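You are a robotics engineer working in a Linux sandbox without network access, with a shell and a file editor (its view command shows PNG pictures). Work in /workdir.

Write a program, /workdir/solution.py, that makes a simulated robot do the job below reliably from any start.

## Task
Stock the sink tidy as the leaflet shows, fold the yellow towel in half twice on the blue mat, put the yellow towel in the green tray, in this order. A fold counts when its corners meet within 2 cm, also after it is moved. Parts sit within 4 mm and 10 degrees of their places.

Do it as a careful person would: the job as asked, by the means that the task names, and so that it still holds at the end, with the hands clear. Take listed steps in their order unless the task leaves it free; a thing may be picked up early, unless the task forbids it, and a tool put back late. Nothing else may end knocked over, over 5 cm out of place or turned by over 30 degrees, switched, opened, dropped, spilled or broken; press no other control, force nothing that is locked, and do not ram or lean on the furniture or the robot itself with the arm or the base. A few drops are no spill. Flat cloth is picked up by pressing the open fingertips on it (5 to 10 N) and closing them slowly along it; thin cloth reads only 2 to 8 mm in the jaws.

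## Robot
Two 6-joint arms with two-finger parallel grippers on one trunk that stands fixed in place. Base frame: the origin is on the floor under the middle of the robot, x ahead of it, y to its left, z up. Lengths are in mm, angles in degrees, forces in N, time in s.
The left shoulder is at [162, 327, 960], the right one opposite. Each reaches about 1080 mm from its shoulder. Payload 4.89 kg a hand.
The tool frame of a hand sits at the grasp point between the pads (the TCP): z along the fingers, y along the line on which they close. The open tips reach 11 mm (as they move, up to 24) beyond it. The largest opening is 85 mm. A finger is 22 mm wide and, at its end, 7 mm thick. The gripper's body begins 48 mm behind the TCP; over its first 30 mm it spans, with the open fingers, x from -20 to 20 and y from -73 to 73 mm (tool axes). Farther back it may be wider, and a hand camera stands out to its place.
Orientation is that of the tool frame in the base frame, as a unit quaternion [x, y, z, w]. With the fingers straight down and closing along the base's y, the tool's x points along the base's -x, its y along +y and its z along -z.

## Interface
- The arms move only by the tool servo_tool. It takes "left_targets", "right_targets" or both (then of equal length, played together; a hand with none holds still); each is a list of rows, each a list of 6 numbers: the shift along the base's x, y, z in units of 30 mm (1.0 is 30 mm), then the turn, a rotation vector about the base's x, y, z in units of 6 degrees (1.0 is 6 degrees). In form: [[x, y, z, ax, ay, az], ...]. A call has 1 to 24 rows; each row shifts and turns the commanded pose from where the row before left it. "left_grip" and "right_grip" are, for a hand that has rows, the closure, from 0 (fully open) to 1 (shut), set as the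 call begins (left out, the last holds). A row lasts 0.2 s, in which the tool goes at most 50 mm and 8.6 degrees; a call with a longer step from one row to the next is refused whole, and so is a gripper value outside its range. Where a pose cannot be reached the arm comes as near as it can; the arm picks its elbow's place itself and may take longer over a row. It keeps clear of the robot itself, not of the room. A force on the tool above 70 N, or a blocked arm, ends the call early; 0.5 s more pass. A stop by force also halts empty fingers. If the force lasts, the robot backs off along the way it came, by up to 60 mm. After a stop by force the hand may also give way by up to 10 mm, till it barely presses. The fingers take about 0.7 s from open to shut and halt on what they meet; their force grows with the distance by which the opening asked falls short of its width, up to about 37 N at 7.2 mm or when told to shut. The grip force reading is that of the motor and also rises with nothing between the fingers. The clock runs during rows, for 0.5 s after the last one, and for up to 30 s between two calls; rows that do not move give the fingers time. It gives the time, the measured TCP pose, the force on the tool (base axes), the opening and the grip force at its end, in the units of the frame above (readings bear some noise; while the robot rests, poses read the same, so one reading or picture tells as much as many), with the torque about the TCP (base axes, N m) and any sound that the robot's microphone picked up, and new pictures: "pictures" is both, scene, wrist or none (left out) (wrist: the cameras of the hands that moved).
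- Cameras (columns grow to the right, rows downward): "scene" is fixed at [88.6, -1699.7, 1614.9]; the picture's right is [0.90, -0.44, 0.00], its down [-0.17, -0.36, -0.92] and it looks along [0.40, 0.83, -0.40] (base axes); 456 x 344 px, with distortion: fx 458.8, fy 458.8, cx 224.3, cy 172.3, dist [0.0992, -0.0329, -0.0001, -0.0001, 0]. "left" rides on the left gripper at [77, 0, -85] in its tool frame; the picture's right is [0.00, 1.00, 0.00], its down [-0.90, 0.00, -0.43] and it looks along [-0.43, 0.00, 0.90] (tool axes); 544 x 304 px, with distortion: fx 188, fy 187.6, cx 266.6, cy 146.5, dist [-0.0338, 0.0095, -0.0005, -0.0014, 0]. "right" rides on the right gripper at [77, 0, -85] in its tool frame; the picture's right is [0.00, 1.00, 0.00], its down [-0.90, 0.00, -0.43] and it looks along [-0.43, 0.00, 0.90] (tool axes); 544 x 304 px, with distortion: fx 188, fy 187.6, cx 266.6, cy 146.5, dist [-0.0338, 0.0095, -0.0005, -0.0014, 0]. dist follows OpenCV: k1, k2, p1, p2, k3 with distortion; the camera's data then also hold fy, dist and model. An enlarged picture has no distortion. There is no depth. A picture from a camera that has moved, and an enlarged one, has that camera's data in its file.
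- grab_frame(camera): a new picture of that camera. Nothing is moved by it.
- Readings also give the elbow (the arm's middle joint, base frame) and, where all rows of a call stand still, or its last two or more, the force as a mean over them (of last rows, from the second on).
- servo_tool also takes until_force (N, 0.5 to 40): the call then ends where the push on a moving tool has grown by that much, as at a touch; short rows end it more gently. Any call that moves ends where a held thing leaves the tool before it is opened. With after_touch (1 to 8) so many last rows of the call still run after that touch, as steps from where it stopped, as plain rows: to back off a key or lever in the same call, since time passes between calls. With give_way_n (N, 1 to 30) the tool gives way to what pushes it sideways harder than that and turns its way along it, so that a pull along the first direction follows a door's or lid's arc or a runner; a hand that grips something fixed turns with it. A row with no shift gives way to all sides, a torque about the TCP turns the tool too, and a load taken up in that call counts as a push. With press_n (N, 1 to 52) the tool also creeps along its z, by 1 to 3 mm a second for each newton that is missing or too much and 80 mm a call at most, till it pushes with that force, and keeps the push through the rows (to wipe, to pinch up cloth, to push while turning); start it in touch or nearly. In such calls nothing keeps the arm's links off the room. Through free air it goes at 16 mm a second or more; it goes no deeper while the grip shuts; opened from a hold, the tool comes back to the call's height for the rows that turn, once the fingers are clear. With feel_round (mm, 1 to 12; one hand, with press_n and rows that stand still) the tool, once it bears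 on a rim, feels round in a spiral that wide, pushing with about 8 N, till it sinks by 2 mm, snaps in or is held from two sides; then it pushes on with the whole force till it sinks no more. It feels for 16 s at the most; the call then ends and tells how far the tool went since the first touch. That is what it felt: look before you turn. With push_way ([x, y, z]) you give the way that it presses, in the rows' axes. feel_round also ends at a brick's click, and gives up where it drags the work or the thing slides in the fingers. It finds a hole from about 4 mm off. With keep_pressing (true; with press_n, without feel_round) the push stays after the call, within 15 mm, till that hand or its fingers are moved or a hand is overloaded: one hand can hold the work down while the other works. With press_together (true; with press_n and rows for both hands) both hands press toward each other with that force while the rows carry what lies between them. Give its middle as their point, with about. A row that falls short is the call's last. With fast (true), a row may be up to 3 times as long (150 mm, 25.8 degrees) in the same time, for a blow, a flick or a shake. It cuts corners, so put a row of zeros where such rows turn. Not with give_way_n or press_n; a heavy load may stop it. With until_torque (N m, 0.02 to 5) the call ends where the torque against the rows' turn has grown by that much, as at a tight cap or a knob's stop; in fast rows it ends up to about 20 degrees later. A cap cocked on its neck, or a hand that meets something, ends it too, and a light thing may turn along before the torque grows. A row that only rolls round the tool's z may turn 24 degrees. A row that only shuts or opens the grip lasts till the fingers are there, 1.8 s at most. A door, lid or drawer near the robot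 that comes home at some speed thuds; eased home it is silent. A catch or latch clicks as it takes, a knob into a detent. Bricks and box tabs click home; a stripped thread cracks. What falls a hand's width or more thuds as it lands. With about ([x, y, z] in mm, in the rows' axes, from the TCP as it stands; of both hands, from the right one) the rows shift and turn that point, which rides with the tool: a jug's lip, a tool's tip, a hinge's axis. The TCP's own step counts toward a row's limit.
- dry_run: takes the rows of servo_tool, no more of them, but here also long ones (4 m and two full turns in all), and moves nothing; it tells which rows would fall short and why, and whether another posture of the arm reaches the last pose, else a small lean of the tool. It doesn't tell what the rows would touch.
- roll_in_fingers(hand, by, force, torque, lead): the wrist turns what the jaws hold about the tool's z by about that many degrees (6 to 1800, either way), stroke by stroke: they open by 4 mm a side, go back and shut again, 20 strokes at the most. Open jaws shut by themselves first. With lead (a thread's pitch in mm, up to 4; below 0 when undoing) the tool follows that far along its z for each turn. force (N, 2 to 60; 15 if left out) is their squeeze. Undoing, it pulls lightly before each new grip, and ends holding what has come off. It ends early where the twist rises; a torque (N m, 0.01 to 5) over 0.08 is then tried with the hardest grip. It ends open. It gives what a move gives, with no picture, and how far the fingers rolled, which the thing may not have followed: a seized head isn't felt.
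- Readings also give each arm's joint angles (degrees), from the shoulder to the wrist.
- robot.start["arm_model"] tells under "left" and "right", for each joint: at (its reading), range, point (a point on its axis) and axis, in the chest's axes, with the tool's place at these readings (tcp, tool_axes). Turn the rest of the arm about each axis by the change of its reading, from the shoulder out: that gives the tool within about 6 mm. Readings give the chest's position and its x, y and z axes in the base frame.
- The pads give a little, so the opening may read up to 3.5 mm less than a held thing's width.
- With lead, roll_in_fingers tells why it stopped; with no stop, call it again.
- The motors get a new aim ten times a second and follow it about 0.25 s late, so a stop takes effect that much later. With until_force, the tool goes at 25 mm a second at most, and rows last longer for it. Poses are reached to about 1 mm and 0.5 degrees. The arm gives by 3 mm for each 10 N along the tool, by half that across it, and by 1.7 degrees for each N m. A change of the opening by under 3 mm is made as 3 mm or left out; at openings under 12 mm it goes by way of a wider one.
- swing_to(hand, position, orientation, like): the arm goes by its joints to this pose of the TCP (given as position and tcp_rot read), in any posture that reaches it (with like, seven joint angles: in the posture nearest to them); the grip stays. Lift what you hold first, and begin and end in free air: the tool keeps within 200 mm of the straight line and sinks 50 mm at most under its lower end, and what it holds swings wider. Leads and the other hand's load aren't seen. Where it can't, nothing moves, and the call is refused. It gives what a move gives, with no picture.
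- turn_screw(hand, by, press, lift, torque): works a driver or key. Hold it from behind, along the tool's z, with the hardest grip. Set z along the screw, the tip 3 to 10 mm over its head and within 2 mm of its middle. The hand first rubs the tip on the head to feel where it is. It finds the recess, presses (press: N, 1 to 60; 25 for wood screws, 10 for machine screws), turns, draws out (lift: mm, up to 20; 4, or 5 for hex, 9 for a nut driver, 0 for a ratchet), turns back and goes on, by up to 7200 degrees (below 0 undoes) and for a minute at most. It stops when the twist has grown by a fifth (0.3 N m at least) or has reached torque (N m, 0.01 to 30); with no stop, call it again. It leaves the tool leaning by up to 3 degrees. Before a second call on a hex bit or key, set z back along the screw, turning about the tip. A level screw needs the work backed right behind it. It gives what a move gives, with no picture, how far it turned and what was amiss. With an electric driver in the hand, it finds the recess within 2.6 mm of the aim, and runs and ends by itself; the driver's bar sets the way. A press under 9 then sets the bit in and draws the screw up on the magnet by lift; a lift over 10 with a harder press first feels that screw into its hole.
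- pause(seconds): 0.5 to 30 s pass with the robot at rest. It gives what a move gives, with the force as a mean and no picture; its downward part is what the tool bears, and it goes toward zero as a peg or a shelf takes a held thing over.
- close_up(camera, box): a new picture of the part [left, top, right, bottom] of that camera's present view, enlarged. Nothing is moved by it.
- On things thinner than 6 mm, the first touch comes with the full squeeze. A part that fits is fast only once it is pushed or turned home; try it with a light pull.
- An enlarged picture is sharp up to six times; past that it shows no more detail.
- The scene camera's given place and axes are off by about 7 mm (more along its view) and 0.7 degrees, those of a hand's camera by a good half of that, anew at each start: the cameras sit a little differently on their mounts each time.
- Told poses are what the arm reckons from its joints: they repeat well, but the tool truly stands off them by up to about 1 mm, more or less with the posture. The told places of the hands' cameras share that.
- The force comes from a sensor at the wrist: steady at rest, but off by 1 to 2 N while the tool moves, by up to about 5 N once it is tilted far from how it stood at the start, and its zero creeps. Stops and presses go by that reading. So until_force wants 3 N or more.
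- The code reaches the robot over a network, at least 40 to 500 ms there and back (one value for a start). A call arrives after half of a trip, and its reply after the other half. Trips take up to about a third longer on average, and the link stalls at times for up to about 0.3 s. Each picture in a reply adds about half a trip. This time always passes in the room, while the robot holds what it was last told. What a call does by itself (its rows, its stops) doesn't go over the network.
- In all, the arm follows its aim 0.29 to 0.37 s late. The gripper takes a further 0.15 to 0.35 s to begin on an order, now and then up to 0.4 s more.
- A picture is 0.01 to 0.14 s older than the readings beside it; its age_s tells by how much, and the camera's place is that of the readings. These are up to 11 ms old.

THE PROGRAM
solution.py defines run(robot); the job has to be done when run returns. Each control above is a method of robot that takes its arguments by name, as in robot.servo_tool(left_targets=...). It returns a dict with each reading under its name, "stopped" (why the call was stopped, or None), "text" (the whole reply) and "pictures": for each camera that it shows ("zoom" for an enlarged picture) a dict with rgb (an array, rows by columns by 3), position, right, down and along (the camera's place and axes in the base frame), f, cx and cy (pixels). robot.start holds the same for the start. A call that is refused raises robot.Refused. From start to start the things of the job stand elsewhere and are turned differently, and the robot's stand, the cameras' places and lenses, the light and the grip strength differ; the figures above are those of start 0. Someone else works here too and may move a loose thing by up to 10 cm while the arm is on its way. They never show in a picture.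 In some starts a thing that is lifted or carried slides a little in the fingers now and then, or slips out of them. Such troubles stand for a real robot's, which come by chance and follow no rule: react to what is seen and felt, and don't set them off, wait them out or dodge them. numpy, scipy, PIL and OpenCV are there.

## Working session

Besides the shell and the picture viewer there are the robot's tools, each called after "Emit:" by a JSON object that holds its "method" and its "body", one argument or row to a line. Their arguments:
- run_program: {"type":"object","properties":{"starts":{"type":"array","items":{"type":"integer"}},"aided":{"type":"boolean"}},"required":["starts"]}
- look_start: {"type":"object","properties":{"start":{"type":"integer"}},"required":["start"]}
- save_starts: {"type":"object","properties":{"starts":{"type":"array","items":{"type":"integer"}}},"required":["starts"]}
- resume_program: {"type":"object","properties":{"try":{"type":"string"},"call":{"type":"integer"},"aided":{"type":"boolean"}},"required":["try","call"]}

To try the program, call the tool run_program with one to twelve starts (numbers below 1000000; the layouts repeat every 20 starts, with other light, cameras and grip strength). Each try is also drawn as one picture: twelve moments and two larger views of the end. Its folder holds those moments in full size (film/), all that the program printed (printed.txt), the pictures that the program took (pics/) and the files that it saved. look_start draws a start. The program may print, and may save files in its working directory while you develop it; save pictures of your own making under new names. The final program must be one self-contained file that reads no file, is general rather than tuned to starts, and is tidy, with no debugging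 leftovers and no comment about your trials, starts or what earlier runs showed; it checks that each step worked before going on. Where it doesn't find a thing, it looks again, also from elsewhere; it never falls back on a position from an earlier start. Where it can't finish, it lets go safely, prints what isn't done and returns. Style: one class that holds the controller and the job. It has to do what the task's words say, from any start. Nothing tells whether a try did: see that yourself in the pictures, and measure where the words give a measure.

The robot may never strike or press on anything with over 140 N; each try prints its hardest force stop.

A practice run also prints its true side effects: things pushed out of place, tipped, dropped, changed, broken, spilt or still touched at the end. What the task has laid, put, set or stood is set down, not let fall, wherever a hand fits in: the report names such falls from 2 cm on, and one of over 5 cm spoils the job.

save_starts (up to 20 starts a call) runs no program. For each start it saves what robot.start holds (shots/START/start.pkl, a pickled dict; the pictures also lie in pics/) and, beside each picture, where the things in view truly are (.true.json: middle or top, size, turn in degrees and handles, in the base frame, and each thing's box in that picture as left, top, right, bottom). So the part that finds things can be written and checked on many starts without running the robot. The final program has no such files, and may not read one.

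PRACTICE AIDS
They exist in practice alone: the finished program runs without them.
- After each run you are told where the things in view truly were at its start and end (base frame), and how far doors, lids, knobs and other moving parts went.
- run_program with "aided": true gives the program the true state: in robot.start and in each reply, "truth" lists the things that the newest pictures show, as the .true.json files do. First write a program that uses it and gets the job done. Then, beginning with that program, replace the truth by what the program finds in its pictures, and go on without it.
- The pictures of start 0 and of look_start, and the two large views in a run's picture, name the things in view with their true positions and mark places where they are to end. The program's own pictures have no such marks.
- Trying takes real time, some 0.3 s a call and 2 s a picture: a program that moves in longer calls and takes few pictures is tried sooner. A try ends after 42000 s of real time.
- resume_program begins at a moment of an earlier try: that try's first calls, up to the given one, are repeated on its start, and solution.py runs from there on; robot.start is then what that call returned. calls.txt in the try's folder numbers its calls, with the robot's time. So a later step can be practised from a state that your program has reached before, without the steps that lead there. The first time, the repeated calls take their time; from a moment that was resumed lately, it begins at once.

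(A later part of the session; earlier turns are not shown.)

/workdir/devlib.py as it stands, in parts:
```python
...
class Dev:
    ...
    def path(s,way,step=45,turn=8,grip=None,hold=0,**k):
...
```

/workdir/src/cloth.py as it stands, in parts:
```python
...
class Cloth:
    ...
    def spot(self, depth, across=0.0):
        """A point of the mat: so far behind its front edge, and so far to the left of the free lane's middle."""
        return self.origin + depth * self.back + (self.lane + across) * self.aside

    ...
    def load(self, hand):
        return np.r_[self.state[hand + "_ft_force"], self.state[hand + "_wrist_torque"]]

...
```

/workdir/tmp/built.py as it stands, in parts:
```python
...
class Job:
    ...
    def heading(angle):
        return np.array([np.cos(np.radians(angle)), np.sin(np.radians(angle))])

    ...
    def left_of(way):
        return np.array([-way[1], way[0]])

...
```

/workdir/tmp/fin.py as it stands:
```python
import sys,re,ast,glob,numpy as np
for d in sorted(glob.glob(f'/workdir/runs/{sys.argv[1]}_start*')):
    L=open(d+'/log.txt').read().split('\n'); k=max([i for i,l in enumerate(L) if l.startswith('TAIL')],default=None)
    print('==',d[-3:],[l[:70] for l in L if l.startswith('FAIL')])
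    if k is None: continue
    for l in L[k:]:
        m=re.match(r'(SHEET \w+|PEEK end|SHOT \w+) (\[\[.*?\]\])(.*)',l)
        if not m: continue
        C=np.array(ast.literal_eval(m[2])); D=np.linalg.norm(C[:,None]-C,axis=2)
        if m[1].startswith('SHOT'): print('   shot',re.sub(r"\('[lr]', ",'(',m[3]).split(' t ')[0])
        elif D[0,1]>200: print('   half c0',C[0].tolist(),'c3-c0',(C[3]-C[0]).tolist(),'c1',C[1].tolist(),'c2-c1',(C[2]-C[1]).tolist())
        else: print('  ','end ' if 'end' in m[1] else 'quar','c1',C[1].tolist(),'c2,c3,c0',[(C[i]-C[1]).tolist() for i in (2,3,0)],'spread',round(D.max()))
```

```bash
cd /workdir; cat tmp/car.py; cat tmp/tr.py; python3 tmp/car.py 070 | grep -E "==|quad" | cut -c1-200; python3 tmp/fin.py 070 | cut -c1-200
```

```text
# carry analysis: offsets of c2,c3,c0 from c1 in the quarter's own frame (a = toward crease 1, b = toward crease 2)
import sys,re,ast,glob,numpy as np
for run in sys.argv[1:]:
  for d in sorted(glob.glob(f'/workdir/runs/{run}*')):
    L=open(d+'/log.txt').read().split('\n'); k=[i for i,l in enumerate(L) if l.startswith('TRAY')]
    if not k: continue
    print('==',d[14:]); ax=None; 
    for i,l in enumerate(L[k[0]:],k[0]):
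        m=re.match(r'(SHEET \w+|PEEK \w+|SHOT \w+) (\[\[.*?\]\])(.*)',l)
        if l.startswith('HELD'): print('      held',re.sub(r"\('[lr]', ",'(',l[5:]).split(' t ')[0])
        if not m: continue
        C=np.array(ast.literal_eval(m[2]))*1.; D=np.linalg.norm(C[:,None]-C,axis=2)
        if m[1].startswith('SHEET'):
            Q=np.array(ast.literal_eval(next(x for x in L[i:] if x.startswith('QUAD')).split(' ',2)[2]))[:,:2]*1.
            j=np.linalg.norm(Q-C[1,:2],axis=1).argmin(); far=Q[3-j]; e=[far-Q[x] for x in range(4) if x not in(j,3-j)]; e.sort(key=lambda v:-np.linalg.norm(v))
            ax=np.array([v/np.linalg.norm(v) for v in e]); ln=[round(np.linalg.norm(v)) for v in e]
            print('   quad c1',C[1].astype(int).tolist(),ln,'c2,c3,c0',[np.r_[ax@(C[x]-C[1])[:2],(C[x]-C[1])[2]].round().astype(int).tolist() for x in(2,3,0)],'spread',round(D.max()))
        elif m[1].startswith('SHOT'): print('      shot',re.sub(r"\('[lr]', ",'(',m[3]).split(' t ')[0])
import sys,glob,pickle,numpy as np
for d in sorted(glob.glob(f'runs/{sys.argv[1]}*')):
    last={}; out=[]
    for f in sorted(glob.glob(d+'/[0-9]*.pkl')):
        D=pickle.load(open(f,'rb'))
        for t in D['truth'] or []:
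            if 'tray' in t['name'] or 'tidy' in t['name'] or 'mat' in t['name']:
                p=np.array(t.get('top',t.get('centre'))[:2]+[t.get('yaw',0)])
                if t['name'] in last and np.abs(p-last[t['name']][0]).max()>2.5: out.append((t['name'],last[t['name']][1],f.split('/')[-1][:-4],np.round(p-last[t['name']][0]).tolist()))
                last[t['name']]=(p,f.split('/')[-1][:-4])
    print(d[5:],out)
== 070_start420
   quad c1 [157, -378, 4] [216, 158] c2,c3,c0 [[-4, -3, 1], [1, -9, 8], [1, -4, 9]] spread 12
== 070_start423
   quad c1 [164, -420, 4] [215, 153] c2,c3,c0 [[2, 1, 2], [9, -1, 7], [10, 4, 8]] spread 13
== 070_start425
   quad c1 [94, -333, 4] [215, 156] c2,c3,c0 [[-7, -1, 2], [-1, -1, 10], [-3, 6, 8]] spread 11
== 070_start428
   quad c1 [-34, -149, -2] [203, 152] c2,c3,c0 [[3, -2, 1], [6, 8, 4], [0, 5, 18]] spread 19
   quad c1 [-34, -149, -8] [199, 152] c2,c3,c0 [[2, -2, 2], [4, 9, 6], [-5, 6, 19]] spread 21
   quad c1 [-39, -146, -5] [199, 151] c2,c3,c0 [[3, -3, 2], [6, 8, 5], [0, 3, 14]] spread 14
   quad c1 [-40, -143, -20] [189, 151] c2,c3,c0 [[2, -3, 3], [3, 8, 7], [-5, 3, 12]] spread 13
== 070_start433
   quad c1 [85, -323, 4] [217, 154] c2,c3,c0 [[2, -2, 2], [-11, 6, 10], [-13, 13, 7]] spread 21
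== 070_start435
   quad c1 [154, -296, 4] [216, 153] c2,c3,c0 [[-7, -5, 2], [-1, 3, 11], [-6, 11, 8]] spread 17
== 070_start436
   quad c1 [109, -340, 4] [214, 154] c2,c3,c0 [[-7, -5, 2], [-5, -4, 10], [-10, 4, 8]] spread 13
== 070_start437
   quad c1 [179, -346, 4] [216, 153] c2,c3,c0 [[-1, 0, 2], [-8, 3, 10], [-7, 10, 9]] spread 15
== 420 []
   half c0 [-46, 151, -5] c3-c0 [-1, -16, 2] c1 [9, -140, 4] c2-c1 [3, -2, 9]
   shot  [(0, [4, 1, -30]), (3, [3, -1, -19])] 3.1 [-24, 108, 25]
   quar c1 [13, -141, 0] c2,c3,c0 [[-1, -4, 1], [9, -5, 16], [8, -8, 19]] spread 22
   quar c1 [-37, -118, -7] c2,c3,c0 [[-1, -3, 1], [5, -8, 18], [3, -10, 20]] spread 23
   shot  [(0, [-3, 1, -25]), (1, [8, -1, -13]), (2, [6, 0, -22]), (3, [-5, 0, -25])] 3.6 [5, -100, 29]
   quar c1 [157, -378, 4] c2,c3,c0 [[-2, -4, 1], [5, -7, 8], [3, -3, 9]] spread 12
   end  c1 [157, -378, 4] c2,c3,c0 [[-2, -4, 1], [5, -7, 8], [3, -3, 9]] spread 12
== 421 ["FAIL Trouble('the towel is not folded') Traceback (most recent call la"]
   half c0 [-46, 147, -14] c3-c0 [1, -10, 3] c1 [8, -143, 5] c2-c1 [0, 0, 5]
   half c0 [-46, 147, -14] c3-c0 [1, -10, 3] c1 [8, -143, 5] c2-c1 [0, 0, 5]
   quar c1 [78, 24, 0] c2,c3,c0 [[-31, -169, 0], [-52, 99, 0], [-19, 128, 3]] spread 297
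   quar c1 [78, 24, 0] c2,c3,c0 [[-31, -169, 0], [-52, 99, 0], [-19, 128, 3]] spread 297
   quar c1 [78, 24, 0] c2,c3,c0 [[-31, -169, 0], [-52, 99, 0], [-19, 128, 3]] spread 297
   quar c1 [78, 24, 0] c2,c3,c0 [[-31, -169, 0], [-52, 99, 0], [-19, 128, 3]] spread 297
   quar c1 [78, 24, 0] c2,c3,c0 [[-31, -169, 0], [-52, 99, 0], [-19, 128, 3]] spread 297
   quar c1 [78, 24, 0] c2,c3,c0 [[-31, -169, 0], [-52, 99, 0], [-19, 128, 3]] spread 297
   end  c1 [78, 24, 0] c2,c3,c0 [[-31, -169, 0], [-52, 99, 0], [-19, 128, 3]] spread 297
== 423 []
   half c0 [-43, 147, -6] c3-c0 [2, -12, 5] c1 [10, -143, 8] c2-c1 [1, -3, 3]
   shot  [(0, [6, -1, -31]), (3, [0, 0, -25])] 2.5 [-20, 108, 25]
   quar c1 [9, -146, 0] c2,c3,c0 [[1, -3, 2], [6, -8, 8], [7, -9, 10]] spread 15
   quar c1 [-36, -125, -1] c2,c3,c0 [[0, -3, 1], [3, -9, 9], [4, -10, 10]] spread 15
   quar c1 [-42, -122, -6] c2,c3,c0 [[0, -4, 2], [2, -9, 11], [2, -10, 13]] spread 17
   shot  [(0, [-14, 1, -22]), (1, [-4, -2, -23]), (2, [-8, -1, -22]), (3, [-14, 0, -21])] 4.0 [6, -106, 28]
   quar c1 [164, -420, 4] c2,c3,c0 [[2, 2, 2], [9, 2, 7], [8, 7, 8]] spread 13
   end  c1 [164, -420, 4] c2,c3,c0 [[2, 2, 2], [9, 2, 7], [8, 7, 8]] spread 13
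== 425 []
   half c0 [-45, 148, -5] c3-c0 [0, -13, 1] c1 [6, -141, 5] c2-c1 [4, -2, 13]
   shot  [(0, [1, 1, -22]), (3, [6, 0, -18])] 2.8 [-24, 111, 25]
   quar c1 [7, -152, 0] c2,c3,c0 [[-3, -4, 2], [8, -7, 10], [6, -3, 10]] spread 15
   quar c1 [-38, -137, -8] c2,c3,c0 [[-3, -3, 0], [2, -7, 13], [1, -3, 13]] spread 15
   shot  [(0, [1, 1, -31]), (1, [-6, -2, -19]), (2, [0, -1, -32]), (3, [-6, 1, -34])] 4.4 [2, -102, 29]
   quar c1 [94, -333, 4] c2,c3,c0 [[-7, 1, 2], [-1, -1, 10], [-1, 7, 8]] spread 11
   end  c1 [94, -333, 4] c2,c3,c0 [[-7, 1, 2], [-1, -1, 10], [-1, 7, 8]] spread 11
== 427 ["FAIL Trouble('the towel is not folded') Traceback (most recent call la"]
   half c0 [-48, 149, -10] c3-c0 [5, -11, 4] c1 [8, -141, 6] c2-c1 [-1, -1, 3]
   half c0 [-48, 149, -10] c3-c0 [5, -11, 4] c1 [8, -141, 6] c2-c1 [-1, -1, 3]
   half c0 [77, 184, 1] c3-c0 [-43, -63, 14] c1 [84, -25, 0] c2-c1 [-21, -122, 1]
   half c0 [77, 184, 1] c3-c0 [-43, -63, 14] c1 [84, -25, 0] c2-c1 [-21, -122, 1]
   half c0 [77, 184, 0] c3-c0 [-43, -63, 16] c1 [84, -25, 0] c2-c1 [-17, -123, 1]
   half c0 [77, 184, 0] c3-c0 [-43, -63, 16] c1 [84, -25, 0] c2-c1 [-17, -123, 1]
   half c0 [77, 184, 0] c3-c0 [-43, -63, 16] c1 [84, -25, 0] c2-c1 [-17, -123, 1]
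   half c0 [77, 184, 0] c3-c0 [-43, -63, 16] c1 [84, -25, 0] c2-c1 [-17, -123, 1]
   half c0 [77, 184, 0] c3-c0 [-43, -63, 16] c1 [84, -25, 0] c2-c1 [-17, -123, 1]
== 428 ['FAIL Trouble("the towel\'s four corners were not gripped") Traceback (m']
   half c0 [-47, 144, -9] c3-c0 [2, -10, 3] c1 [9, -144, 2] c2-c1 [3, -2, 10]
   shot  [(0, [5, 1, -28]), (3, [4, -2, -16])] 3.2 [-24, 106, 25]
   quar c1 [24, -168, 0] c2,c3,c0 [[1, -6, 2], [3, 4, 14], [-2, 6, 22]] spread 24
   quar c1 [-32, -152, -8] c2,c3,c0 [[0, -6, 2], [1, 2, 17], [-5, 5, 13]] spread 17
   shot  [] 72.4 [-44, -143, 72]
   quar c1 [-34, -149, -2] c2,c3,c0 [[3, -2, 1], [5, 9, 4], [-1, 5, 18]] spread 19
   quar c1 [-34, -149, -8] c2,c3,c0 [[2, -2, 2], [3, 9, 6], [-6, 5, 19]] spread 21
   shot  [] 72.4 [-43, -142, 71]
   quar c1 [-39, -146, -5] c2,c3,c0 [[3, -3, 2], [5, 8, 5], [0, 3, 14]] spread 14
   quar c1 [-40, -143, -20] c2,c3,c0 [[2, -3, 3], [3, 8, 7], [-5, 3, 12]] spread 13
   shot  [] 72.0 [-43, -138, 71]
   end  c1 [-38, -143, -22] c2,c3,c0 [[1, 0, 4], [-1, 6, 10], [-8, 4, 15]] spread 17
== 431 ['FAIL Trouble("the towel could not be slid to the table\'s edge") Traceb']
   half c0 [-47, 147, -13] c3-c0 [1, -11, 2] c1 [8, -144, 2] c2-c1 [-1, -1, 9]
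   shot  [(0, [5, 0, -26]), (3, [5, -1, -24])] 2.3 [-28, 107, 24]
   quar c1 [23, -146, 0] c2,c3,c0 [[-1, -1, 5], [-12, -9, 12], [-10, -5, 10]] spread 19
   quar c1 [12, -143, 0] c2,c3,c0 [[-1, -2, 4], [-13, -9, 10], [-11, -5, 9]] spread 19
   quar c1 [12, -143, 0] c2,c3,c0 [[-1, -2, 3], [-12, -10, 9], [-11, -6, 8]] spread 18
   quar c1 [-5, -141, 0] c2,c3,c0 [[-1, -2, 4], [-13, -11, 8], [-12, -7, 7]] spread 19
   quar c1 [-7, -141, 0] c2,c3,c0 [[0, -2, 4], [-13, -11, 7], [-12, -6, 6]] spread 18
   end  c1 [-7, -141, 0] c2,c3,c0 [[0, -2, 4], [-13, -11, 7], [-12, -6, 6]] spread 18
== 433 []
   half c0 [-48, 148, -11] c3-c0 [0, -15, 2] c1 [6, -143, 3] c2-c1 [-1, -5, 2]
   shot  [(0, [6, 0, -28]), (3, [7, -1, -24])] 2.5 [-28, 107, 24]
   quar c1 [12, -151, 0] c2,c3,c0 [[-1, -5, 2], [-3, -5, 8], [-5, -6, 10]] spread 13
   quar c1 [-29, -140, -1] c2,c3,c0 [[-1, -4, 2], [-4, -5, 6], [-6, -5, 8]] spread 11
   shot  [(0, [11, 0, -23]), (1, [-4, -1, -7]), (2, [-6, 0, -13]), (3, [3, 0, -25])] 3.6 [5, -110, 28]
   quar c1 [85, -323, 4] c2,c3,c0 [[1, -2, 2], [-8, 9, 10], [-8, 16, 7]] spread 21
   end  c1 [85, -323, 4] c2,c3,c0 [[1, -2, 2], [-8, 9, 10], [-8, 16, 7]] spread 21
== 435 []
   half c0 [-43, 151, -7] c3-c0 [1, -12, 1] c1 [14, -139, 0] c2-c1 [-5, -1, 6]
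   shot  [(0, [-3, 0, -26]), (3, [4, -1, -17])] 2.7 [-24, 114, 25]
   quar c1 [21, -152, 0] c2,c3,c0 [[-4, -1, 2], [0, 7, 18], [-2, 8, 17]] spread 19
   quar c1 [-24, -139, 0] c2,c3,c0 [[-6, -2, 2], [-1, 6, 17], [-3, 8, 17]] spread 19
   quar c1 [-33, -137, -7] c2,c3,c0 [[-4, -1, -1], [-6, 5, 14], [-7, 7, 12]] spread 16
   shot  [(0, [15, 2, -29]), (1, [-2, -1, -16]), (2, [4, -1, -30]), (3, [7, 1, -28])] 3.9 [-1, -102, 29]
   quar c1 [154, -296, 4] c2,c3,c0 [[-8, -2, 2], [0, 3, 11], [-1, 12, 8]] spread 17
   end  c1 [154, -296, 4] c2,c3,c0 [[-8, -2, 2], [0, 3, 11], [-1, 12, 8]] spread 17
== 436 []
   half c0 [-45, 147, -4] c3-c0 [1, -15, 1] c1 [7, -144, 2] c2-c1 [-5, -3, 4]
   shot  [(0, [2, 0, -23]), (3, [7, -1, -18])] 2.9 [-23, 110, 25]
   quar c1 [16, -158, 0] c2,c3,c0 [[-5, -3, 2], [-3, -5, 9], [-7, 0, 9]] spread 11
   quar c1 [-34, -141, -3] c2,c3,c0 [[-5, -2, 1], [-6, -5, 8], [-8, 1, 7]] spread 11
   shot  [(0, [8, 2, -31]), (1, [-3, -1, -15]), (2, [-1, -1, -31]), (3, [-1, 1, -33])] 4.5 [2, -109, 28]
   quar c1 [109, -340, 4] c2,c3,c0 [[-7, -6, 2], [-5, -4, 10], [-10, 3, 8]] spread 13
   end  c1 [109, -340, 4] c2,c3,c0 [[-7, -6, 2], [-5, -4, 10], [-10, 3, 8]] spread 13
== 437 []
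   half c0 [-45, 146, -24] c3-c0 [-2, -9, 7] c1 [8, -143, 2] c2-c1 [0, 0, 10]
   shot  [(0, [13, 1, -20]), (3, [14, -1, -21])] 2.7 [-30, 113, 25]
   quar c1 [14, -150, 1] c2,c3,c0 [[-2, -1, 2], [-6, 0, 9], [-7, 3, 10]] spread 13
   quar c1 [-30, -133, 0] c2,c3,c0 [[-3, -1, 2], [-6, 1, 10], [-7, 5, 11]] spread 14
   shot  [(0, [0, 1, -29]), (1, [-11, -1, -18]), (2, [-11, 0, -22]), (3, [-5, 0, -30])] 3.9 [6, -98, 29]
   quar c1 [179, -346, 4] c2,c3,c0 [[-1, 0, 2], [-8, 2, 10], [-9, 8, 9]] spread 15
   end  c1 [179, -346, 4] c2,c3,c0 [[-1, 0, 2], [-8, 2, 10], [-9, 8, 9]] spread 15
== 439 ["FAIL Trouble('the towel is not folded') Traceback (most recent call la"]
   half c0 [-45, 147, -11] c3-c0 [-1, -14, 5] c1 [7, -144, 4] c2-c1 [2, -3, 2]
   half c0 [-45, 147, -11] c3-c0 [-1, -14, 5] c1 [7, -144, 4] c2-c1 [2, -3, 2]
   half c0 [37, 152, 1] c3-c0 [-6, -15, 0] c1 [17, -140, 5] c2-c1 [-2, -7, 2]
   half c0 [37, 152, 1] c3-c0 [-6, -15, 0] c1 [17, -140, 5] c2-c1 [-2, -7, 2]
   half c0 [37, 152, 1] c3-c0 [-6, -15, 0] c1 [17, -140, 5] c2-c1 [-2, -7, 2]
   half c0 [37, 152, 1] c3-c0 [-6, -15, 0] c1 [17, -140, 5] c2-c1 [-2, -7, 2]
   half c0 [-191, 294, -740] c3-c0 [28, -18, 0] c1 [41, 181, -740] c2-c1 [-33, 9, 0]
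   half c0 [-191, 294, -740] c3-c0 [28, -18, 0] c1 [41, 181, -740] c2-c1 [-33, 9, 0]
```

```bash
cd /workdir; awk '/^TAIL/{f=1} f' runs/070_start428/log.txt | grep -E "^(SHEET|QUAD|SHOT|PINCH|END|TRAY)" | cut -c1-200; echo; awk '/^TAIL/{f=1} f' runs/070_start431/log.txt | grep -E "^(SHEET|QUAD|SHOT|PINCH|END|TRAY|   press|LANE)" | cut -c1-200 | head -40; cat dev5.py | cut -c1-260
```

```text
SHEET find_quad [[-47, 144, -9], [9, -144, 2], [12, -146, 12], [-45, 134, -6]] 0.51 d12,d03 11 10 spread 296 t 273.7 call 148
QUAD jut_out [[151, 184, 2], [212, -107, 1], [-49, 142, 8], [9, -149, 2]]
SHOT scoop [[-33, 127, 41], [9, -144, 3], [12, -146, 12], [-30, 116, 36]] [('l', 0, [5, 1, -28]), ('l', 3, [4, -2, -16])] 3.2 [-24, 106, 25] t 288.1 call 154
END fold_twice r ([149, 186], 1) []
PINCH (2, 50) {'r': ([139, 139, -1], [12, 2, -6], 7.2)} t 308.5 call 166
SHEET find_quad [[22, -162, 22], [24, -168, 0], [25, -174, 2], [27, -164, 14]] 0.27 d12,d03 6 10 spread 23 t 329.1 call 173
QUAD jut_out [[170, 35, 2], [218, -107, 4], [-29, -31, 2], [21, -178, 4]]
SHEET find_quad [[-37, -147, 5], [-32, -152, -8], [-32, -158, -6], [-31, -150, 9]] 0.27 d12,d03 6 8 spread 17 t 340.3 call 179
QUAD jut_out [[151, 18, 1], [168, -133, 8], [-48, -6, 14], [-36, -160, 7]]
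TRAY [([-1, -1], 0.2, [278, 207]), ([-1, -3], 0.2, [274, 209])]
SHOT scoop [[-35, -144, 16], [-34, -149, -2], [-31, -151, -1], [-29, -140, 2]] [] 72.4 [-44, -143, 72] t 362.9 call 188
SHEET find_quad [[-35, -144, 16], [-34, -149, -2], [-31, -151, -1], [-29, -140, 2]] 0.26 d12,d03 4 16 spread 19 t 368.0 call 190
QUAD jut_out [[151, 18, 1], [167, -133, 5], [-51, -5, 14], [-38, -158, 12]]
SHEET find_quad [[-40, -144, 11], [-34, -149, -8], [-32, -151, -6], [-31, -140, -2]] 0.26 d12,d03 3 16 spread 21 t 378.2 call 196
QUAD jut_out [[149, 16, 1], [164, -135, 6], [-49, -4, 19], [-39, -157, 12]]
TRAY [([-1, -3], 0.2, [274, 209]), ([0, -3], 0.3, [274, 209])]
SHOT scoop [[-39, -143, 9], [-39, -146, -5], [-36, -149, -3], [-34, -138, 0]] [] 72.4 [-43, -142, 71] t 400.8 call 205
SHEET find_quad [[-39, -143, 9], [-39, -146, -5], [-36, -149, -3], [-34, -138, 0]] 0.26 d12,d03 5 11 spread 14 t 405.8 call 207
QUAD jut_out [[149, 15, 1], [162, -135, 6], [-49, -3, 19], [-41, -155, 11]]
SHEET find_quad [[-45, -140, -8], [-40, -143, -20], [-38, -146, -17], [-37, -135, -13]] 0.25 d12,d03 5 11 spread 13 t 416.1 call 213
QUAD jut_out [[145, 12, 1], [154, -139, 6], [-44, 1, 19], [-38, -152, 13]]
TRAY [([0, -3], 0.3, [274, 209]), ([0, -3], 0.3, [275, 209])]
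SHOT scoop [[-46, -139, -7], [-38, -143, -22], [-37, -143, -18], [-39, -137, -12]] [] 72.0 [-43, -138, 71] t 438.4 call 222

SHEET find_quad [[-47, 147, -13], [8, -144, 2], [7, -145, 11], [-46, 136, -11]] 0.52 d12,d03 9 11 spread 298 t 261.6 call 151
QUAD jut_out [[149, 185, 1], [207, -109, 2], [-55, 145, 12], [2, -150, 5]]
SHOT scoop [[-37, 126, 40], [8, -144, 2], [7, -145, 11], [-37, 124, 40]] [('l', 0, [5, 0, -26]), ('l', 3, [5, -1, -24])] 2.3 [-28, 107, 24] t 275.7 call 157
END fold_twice r ([149, 186], 1) []
   press 284.8 [[3.9, 2.1, 50.5, 9.7, -1.2]]
   press 286.1 [[3.0, 0.9, 50.5, 8.9, -1.2]]
   press 287.4 [[2.2, -0.2, 50.9, 9.1, -1.2]]
   press 288.8 [[1.7, -1.2, 50.9, 9.1, -1.2]]
   press 290.1 [[0.9, -2.4, 50.9, 8.7, -1.2]]
   press 291.4 [[0.2, -3.3, 50.9, 8.9, -1.2]]
   press 292.9 [[0.3, -2.5, 39.5, 9.3, 0.5]]
   press 294.4 [[1.8, -2.0, 27.0, 11.0, -0.2]]
   press 296.4 [[2.3, -0.6, 15.2, 11.5, -0.0]]
   press 298.3 [[2.4, 1.5, 1.9, 9.5, -1.2]]
PINCH (2, 50) {'r': ([138, 140, 2], [11, 0, -2], 1.9)} t 299.7 call 173
END fold_twice r ([146, 185], 4) []
   press 310.2 [[3.6, 1.5, 50.5, 9.3, -1.2]]
   press 311.5 [[3.0, 0.5, 50.2, 8.2, -1.2]]
   press 312.8 [[2.2, -0.7, 50.2, 8.8, -1.2]]
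   press 314.1 [[1.3, -1.8, 50.2, 9.0, -1.2]]
   press 315.5 [[0.9, -2.7, 50.5, 9.2, -1.2]]
   press 316.8 [[0.4, -3.7, 50.5, 8.8, -0.7]]
   press 318.9 [[0.1, -2.8, 39.9, 8.7, 0.4]]
   press 321.1 [[0.7, -2.1, 26.2, 11.8, 0.1]]
   press 323.1 [[1.5, -0.4, 14.4, 10.2, -0.7]]
   press 325.0 [[1.8, 1.8, 7.2, 9.5, -0.2]]
PINCH (2, 50) {'r': ([136, 140, 1], [11, 0, -2], 6.5)} t 326.3 call 191
SHEET find_quad [[13, -151, 10], [23, -146, 0], [22, -147, 5], [11, -155, 12]] 0.28 d12,d03 5 5 spread 19 t 347.2 call 198
QUAD jut_out [[183, 33, 3], [212, -127, 23], [-28, -17, 3], [10, -167, 4]]
   press 354.2 
SHEET find_quad [[1, -148, 9], [12, -143, 0], [11, -145, 4], [-1, -152, 10]] 0.28 d12,d03 5 5 spread 19 t 357.7 call 204
QUAD jut_out [[171, 36, 4], [196, -123, 17], [-38, -13, 3], [-2, -163, 8]]
   press 364.5 
SHEET find_quad [[1, -149, 8], [12, -143, 0], [11, -145, 3], [0, -153, 9]] 0.28 d12,d03 4 4 spread 18 t 368.0 call 210
QUAD jut_out [[167, 41, 3], [197, -117, 15], [-41, -14, 2], [-1, -163, 5]]
   press 375.2 
SHEET find_quad [[-17, -148, 7], [-5, -141, 0], [-6, -143, 4], [-18, -152, 8]] 0.28 d12,d03 5 4 spread 19 t 379.0 call 216
QUAD jut_out [[139, 51, 4], [178, -104, 15], [-67, -16, 3], [-19, -161, 4]]
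   press 385.9 
SHEET find_quad [[-19, -147, 6], [-7, -141, 0], [-7, -143, 4], [-20, -152, 7]] 0.28 d12,d03 4 5 spread 18 t 389.5 call 222
"""logging harness: uses truth only for printing"""
import sys; sys.path[:0]=['/workdir','/workdir/src']
from tidy import *
import pickle,traceback
I=lambda a: np.round(a).astype(int).tolist()
R1=lambda a: np.round(a,1).tolist()
NM=dict(zip(PARTS,('small dish soap bottle','wooden palm brush','black sink stopper','blue scouring block','pink soap bar')))
class Spy:
    def __init__(s,robot,job): s.r=robot; s.job=job; s.start=robot.start; s.Refused=robot.Refused
    def __getattr__(s,k):
        def f(**a):
            r=getattr(s.r,k)(**a); s.job.calls+=1
            for t in r.get('truth') or []: s.job.T[t['name']]=t
            if r.get('truth') is not None and r.get('pictures'): s.job.truth=r['truth']
            if k=='servo_tool' and (r['stopped'] or 'feel_round' in a or 'sound' in r['text'] or 'reach' in r['text']):
                s.job.say('   !',r['t'],(r['stopped'] or '')[:70],[l[:200] for l in r['text'].split('\n') if not l.startswith(('left_','right_','t:','chest','left joints','right joints','stopped'))][:4])
            return r
        return f
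class Log:
    def setup(s,robot):
        s.calls=0; s.T={}; s.k=0; s.truth=None; s.log=open('log.txt','w'); s.robot=Spy(robot,s); s.state=dict(robot.start); s.blocks={}; s.parts={}; s.homes={}; s.mounts={h:(np.zeros(4),-1) for h in HANDS}; s.gains={}
    def say(s,*a): print(*a,file=s.log,flush=True)
    def look(s,hand,points=None,raw=False):
        p=super().look(hand,points,raw); s.k+=1; who=sys._getframe(1).f_code.co_name
        f=sys._getframe(1)
        while who in('close_look','look_down','find_outlines','<listcomp>','find_tip','sight_ends','find_end','lies_at','<dictcomp>'): f=f.f_back; who=f.f_code.co_name
        name=f'{s.k:03d}_{who}{hand[0]}'; p['name']=name
        pickle.dump({'pic':p,'state':{k:v for k,v in s.state.items() if k not in('pictures','arm_model')},'truth':s.truth,'me':{k:v for k,v in vars(s).items() if k in('near','back','aside','origin','blocks','tidy','parts','lane','gains','mounts')}},open(name+'
        s.say(' pic',name,'call',s.calls); return p
    def move(s,ways,step=46,gap=None,**k):
        P=s.spread(ways,step); n=len(next(iter(P.values()))); g=gap if gap is not None else 30
        w=[(h[0],I([x.min() for x in s.room(h,P[h],g)])) for h in P]; ap=s.apart(*[P[h] if h in P else np.repeat(s.where(h)[None],n,0) for h in HANDS],g).min()
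        r=super().move(ways,step,gap,**k); e=R1([np.linalg.norm((s.where(h)-ways[h][-1])[:3]) for h in ways])
        s.say('  mv',sys._getframe(1).f_code.co_name,s.state['t'],{h[0]:I(ways[h][-1]) for h in ways},w,'ap',round(ap),'err',e,'gap',[s.state[h+'_finger_gap'] for h in HANDS],(r or '')[:40])
        return r
    def err(s,name,place,add=0):
        t=s.T.get(name)
        if t is None or place is None: return place if place is None else I(place)
        d=place[:2]-t['centre'][:2]; a=s.heading(s.T['white sink tidy']['yaw']+90) if 'white sink tidy' in s.T else np.array([1,0])
        return R1([d@a,d@[-a[1],a[0]],(place[2]-t['yaw']-90+90)%180-90])
    def find_upright(s,picture,name,near,reach,foot=FOOT):
        r=super().find_upright(picture,name,near,reach,foot); s.say('   part',name,s.err(NM[name],r[1]),'merit',round(float(r[0]),2)); return r
    def find_lying(s,picture,name,near,reach):
        r=super().find_lying(picture,name,near,reach); t=s.T.get(NM[name],{}); s.say('   lying',name,s.err(NM[name],r[1]),I(r[1]),'merit',round(float(r[0]),2),'tilt',t.get('tilt'),t.get('foot_top_z')); return r
    def find_tidy(s,*a):
        r=super().find_tidy(*a); s.say('   tidy',s.err('white sink tidy',r),'score',round(float(s.ct),2)); return r
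    def see_socket(s,name,picture):
        try: super().see_socket(name,picture)
        finally:
            t=s.T.get('white sink tidy'); a=s.heading(t['yaw']+90); d=s.socket(name)[:2]-t['centre'][:2]
            s.say('   socket',name,R1([d@a-PARTS[name][5],d@[-a[1],a[0]],(s.tidy[2]-t['yaw'])%180-90]),round(float(s.ct),2))
    def survey(s):
        super().survey(); s.say('survey back',np.round(s.back,3),'origin',I(s.origin),{k:(I(v[0]),round(v[1]),I(v[2])) for k,v in s.blocks.items() if isinstance(k,str)},'')
    def take(s,name,hand):
        r=super().take(name,hand); s.say('TOOK',name,r,s.state[hand+'_finger_gap'],s.state[hand+'_grasp_force']); return r
    def jaws(s,hands,gap,rows=1):
        super().jaws(hands,gap,rows); s.say('  jaws',gap,[(s.state[h+'_finger_gap'],s.state[h+'_grasp_force']) for h in hands])
    def bias(s):
        s.nb=getattr(s,'nb',0)+1; b=3*s.heading(s.nb*100); s.say('BIAS',R1(b)); return np.r_[b,0,0,0,0]
    def seated(s,name,hand):
        r=super().seated(name,hand); t=s.T.get(NM[name]); w=s.T.get('white sink tidy')
        if t and w:
            a=s.heading(w['yaw']+90); d=np.array(t['centre'][:2])-w['centre'][:2]; s.say('SEATED',name,r,R1([d@a-PARTS[name][5],d@[-a[1],a[0]]]),t['foot_top_z'],t['tilt'],'t',s.state['t'])
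        return r
    def snap(s,*a):
        r=super().snap(*a); s.ct=r[1]; return r
    def calibrate(s,hand):
        super().calibrate(hand); s.say('   mount',hand,R1(s.mounts[hand][0]),round(float(s.mounts[hand][1]),2),round(float(s.ct),2))
```

```bash
cd /workdir; cat > tmp/lane.py <<'E'
import sys,glob,pickle,numpy as np
sys.path[:0]=['/workdir','/workdir/src']
from tidy import *
from cloth import *
class J(Motion,Sight,Tidy,Cloth): pass
for d in sys.argv[1:]:
  for d in sorted(glob.glob(f'runs/{d}*')):
    fs=sorted(glob.glob(d+'/[0-9]*fold_twice*.pkl'))
    if not fs: continue
    D=pickle.load(open(fs[0],'rb')); j=J(); vars(j).update(D['me'])
    print(d[5:],'lane',j.lane)
    for k,(c,a,s,t) in j.blocks.items():
        if 'tray' in str(k) or 'tidy' in str(k) or len(sys.argv)==2 and '_' in sys.argv[1]:
            u=j.heading(a); v=j.left_of(u); P=np.array([c+i*u*s[0]/2+m*v*s[1]/2 for i,m in((1,1),(1,-1),(-1,-1),(-1,1))])-j.spot(0)
            print('   ',k,np.c_[P@j.back,P@j.aside].round().astype(int).tolist(),round(t-740))
E
python3 tmp/lane.py 070_start431; python3 tmp/lane.py 070 | grep -v -E "tidy"; grep -E "^  mv" runs/070_start431/log.txt | tail -62 | head -16 | cut -c1-220
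```

```text
070_start431 lane 24.0
    0 [[725, 581], [734, -619], [434, -621], [425, 579]] 60
    1 [[750, 581], [759, -619], [459, -621], [450, 579]] 120
    2 [[780, 582], [789, -618], [489, -620], [480, 580]] 190
    3 [[810, 582], [819, -618], [519, -620], [510, 580]] 270
    green tray [[16, -342], [71, -135], [341, -207], [285, -415]] 28
    brown tray [[363, 412], [382, 220], [49, 187], [30, 378]] 12
    tidy [[346, 294], [352, 230], [71, 202], [65, 266]] 26
    tall socket [[340, 287], [345, 237], [295, 232], [290, 282]] 41
    bottle [[335, 280], [339, 241], [300, 237], [296, 276]] 139
    brush [[275, 278], [280, 232], [233, 227], [228, 273]] 72
    stopper [[211, 265], [214, 232], [182, 229], [178, 261]] 43
    block [[158, 267], [163, 219], [131, 216], [127, 264]] 53
    soap [[103, 261], [108, 214], [85, 212], [80, 259]] 49
070_start420 lane 0.0
    green tray [[306, -142], [384, -338], [127, -441], [48, -246]] 28
    brown tray [[400, 439], [417, 247], [87, 216], [69, 409]] 12
070_start423 lane 9.0
    green tray [[327, -159], [421, -346], [169, -471], [76, -284]] 28
    brown tray [[326, 414], [326, 222], [-2, 223], [-2, 415]] 12
070_start425 lane 30.0
    green tray [[34, -341], [123, -145], [377, -259], [288, -456]] 28
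    brown tray [[382, 408], [391, 223], [54, 205], [44, 390]] 12
070_start428 lane 0.0
    green tray [[268, -237], [351, -427], [95, -537], [13, -347]] 28
    brown tray [[-4, 222], [-4, 410], [332, 411], [332, 223]] 12
070_start431 lane 24.0
    green tray [[16, -342], [71, -135], [341, -207], [285, -415]] 28
    brown tray [[363, 412], [382, 220], [49, 187], [30, 378]] 12
070_start433 lane 36.0
    green tray [[18, -341], [97, -142], [355, -244], [277, -443]] 28
    brown tray [[17, 210], [24, 400], [360, 388], [353, 198]] 12
070_start435 lane 30.0
    green tray [[91, -311], [178, -116], [431, -229], [344, -424]] 28
    brown tray [[13, 219], [36, 414], [368, 374], [345, 180]] 12
070_start436 lane 6.0
    green tray [[327, -163], [335, -373], [61, -384], [53, -174]] 28
    brown tray [[366, 458], [400, 268], [70, 209], [37, 399]] 12
070_start437 lane 3.0
    green tray [[382, -156], [398, -368], [124, -388], [108, -177]] 28
    brown tray [[355, 438], [373, 245], [41, 213], [22, 407]] 12
  mv travel 204.8 {'l': [430, 470, 1090, 0, 0, 0]} [('l', [83, 170])] ap 171 err [2.0] gap [31.9, 31.9] 
  mv travel 210.2 {'r': [790, -97, 1000, -90, 0, 0]} [('r', [100, 65])] ap 413 err [1.5] gap [31.9, 85.1] 
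  mv travel 212.7 {'r': [837, -259, 821, -91, -1, 0]} [('r', [76, 66])] ap 413 err [0.3] gap [31.9, 42.6] 
  mv travel 216.7 {'l': [842, -2, 821, 89, -1, 0]} [('l', [62, 22])] ap 49 err [1.0] gap [42.2, 42.6] 
  mv travel 218.1 {'r': [837, -257, 791, -91, -1, 0]} [('r', [55, 118])] ap 49 err [0.8] gap [42.2, 42.6] 
  mv travel 219.3 {'l': [843, 0, 791, 89, -1, 0]} [('l', [70, 21])] ap 49 err [0.2] gap [42.2, 42.6] 
  mv pinch 220.8 {'l': [843, 0, 759, 89, -1, 0], 'r': [837, -257, 759, -91, -1, 0]} [('l', [52, 26]), ('r', [42, 122])] ap 49 err [0.4, 0.4] gap [42.2, 42.6] 
  mv pinch 221.9 {'l': [843, 0, 741, 89, -1, 0], 'r': [837, -257, 741, -91, -1, 0]} [('l', [47, 30]), ('r', [41, 126])] ap 49 err [0.9, 0.6] gap [42.2, 42.6] 
  mv pinch 231.3 {'l': [825, 0, 745, 89, -6, 0], 'r': [821, -257, 745, -91, -5, 0]} [('l', [47, 30]), ('r', [41, 125])] ap 49 err [3.9, 3.9] gap [2.7, 2.3] 
  mv follow 232.7 {'l': [820, 0, 790, 89, -6, 0], 'r': [816, -257, 790, -91, -5, 0]} [('l', [45, 29]), ('r', [38, 125])] ap 50 err [2.2, 4.1] gap [2.7, 2.3] 
  mv follow 237.2 {'l': [506, -29, 1120, 100, 0, 0], 'r': [551, -284, 1120, -80, 0, 0]} [('l', [67, 31]), ('r', [50, 126])] ap 49 err [0.5, 0.8] gap [2.7, 2.3] 
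  mv follow 243.9 {'l': [948, 49, 785, 100, 16, 6], 'r': [993, -205, 785, -80, 12, 3]} [('l', [24, 14]), ('r', [29, 20])] ap 45 err [0.8, 0.6] gap [2.7, 2.3] 
  mv follow 247.8 {'l': [688, 3, 817, 100, 0, 0], 'r': [733, -251, 817, -80, 0, 0]} [('l', [25, 12]), ('r', [30, 20])] ap 44 err [0.8, 0.6] gap [2.7, 2.3] 
  mv follow 249.6 {'l': [644, -3, 795, 101, 0, 0], 'r': [697, -256, 795, -79, 0, 0]} [('l', [64, 147]), ('r', [40, 222])] ap 51 err [0.3, 0.7] gap [2.7, 2.3] 
  mv follow 251.7 {'l': [604, -11, 753, 101, 0, 0], 'r': [657, -263, 753, -79, 0, 0]} [('l', [57, 141]), ('r', [12, 264])] ap 50 err [0.2, 0.6] gap [2.7, 2.3] 
  mv follow 255.9 {'l': [565, -18, 830, 101, 0, 0], 'r': [617, -271, 830, -79, 0, 0]} [('l', [59, 135]), ('r', [12, 282])] ap 51 err [0.3, 0.2] gap [28.1, 28.5] 
```

```bash
cd /workdir; ls runs/070_start431/*fold_twice* runs/070_start431/*jut*; python3 tmp/pk.py 3 400 '070_start431/*fold_twice*' '070_start431/0[34]*find_quad*' >/dev/null; cat tmp/pk.py
```

```text
runs/070_start431/042_fold_twicer.pkl
runs/070_start431/043_fold_twicer.pkl
# pk.py cols height glob... : montage of pkl/png pictures (wrist pictures turned upright)
import sys,cv2,glob,pickle,numpy as np
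cols,h=int(sys.argv[1]),int(sys.argv[2]); T=[]; w=int(h*1.5)
for g in sys.argv[3:]:
    for f in sorted(glob.glob('/workdir/runs/'+g)):
        im=cv2.imread(f) if f.endswith('png') else pickle.load(open(f,'rb'))['pic']['rgb'][::-1,::-1,::-1]
        k=min(w/im.shape[1],h/im.shape[0]); im=cv2.resize(im,(int(im.shape[1]*k),int(im.shape[0]*k)),interpolation=cv2.INTER_AREA)
        im=np.pad(im,((0,h-im.shape[0]),(0,w-im.shape[1]),(0,0))).copy(); p=f.split('/')
        cv2.putText(im,p[3].replace('_start','/')+' '+p[-1][:-4],(3,12),0,.42,(255,255,255),1); T.append(im)
T+=[0*T[0]]*(-len(T)%cols); cv2.imwrite('/workdir/tmp/m.png',np.vstack([np.hstack(T[i:i+cols]) for i in range(0,len(T),cols)]))ls: cannot access 'runs/070_start431/*jut*': No such file or directory
```

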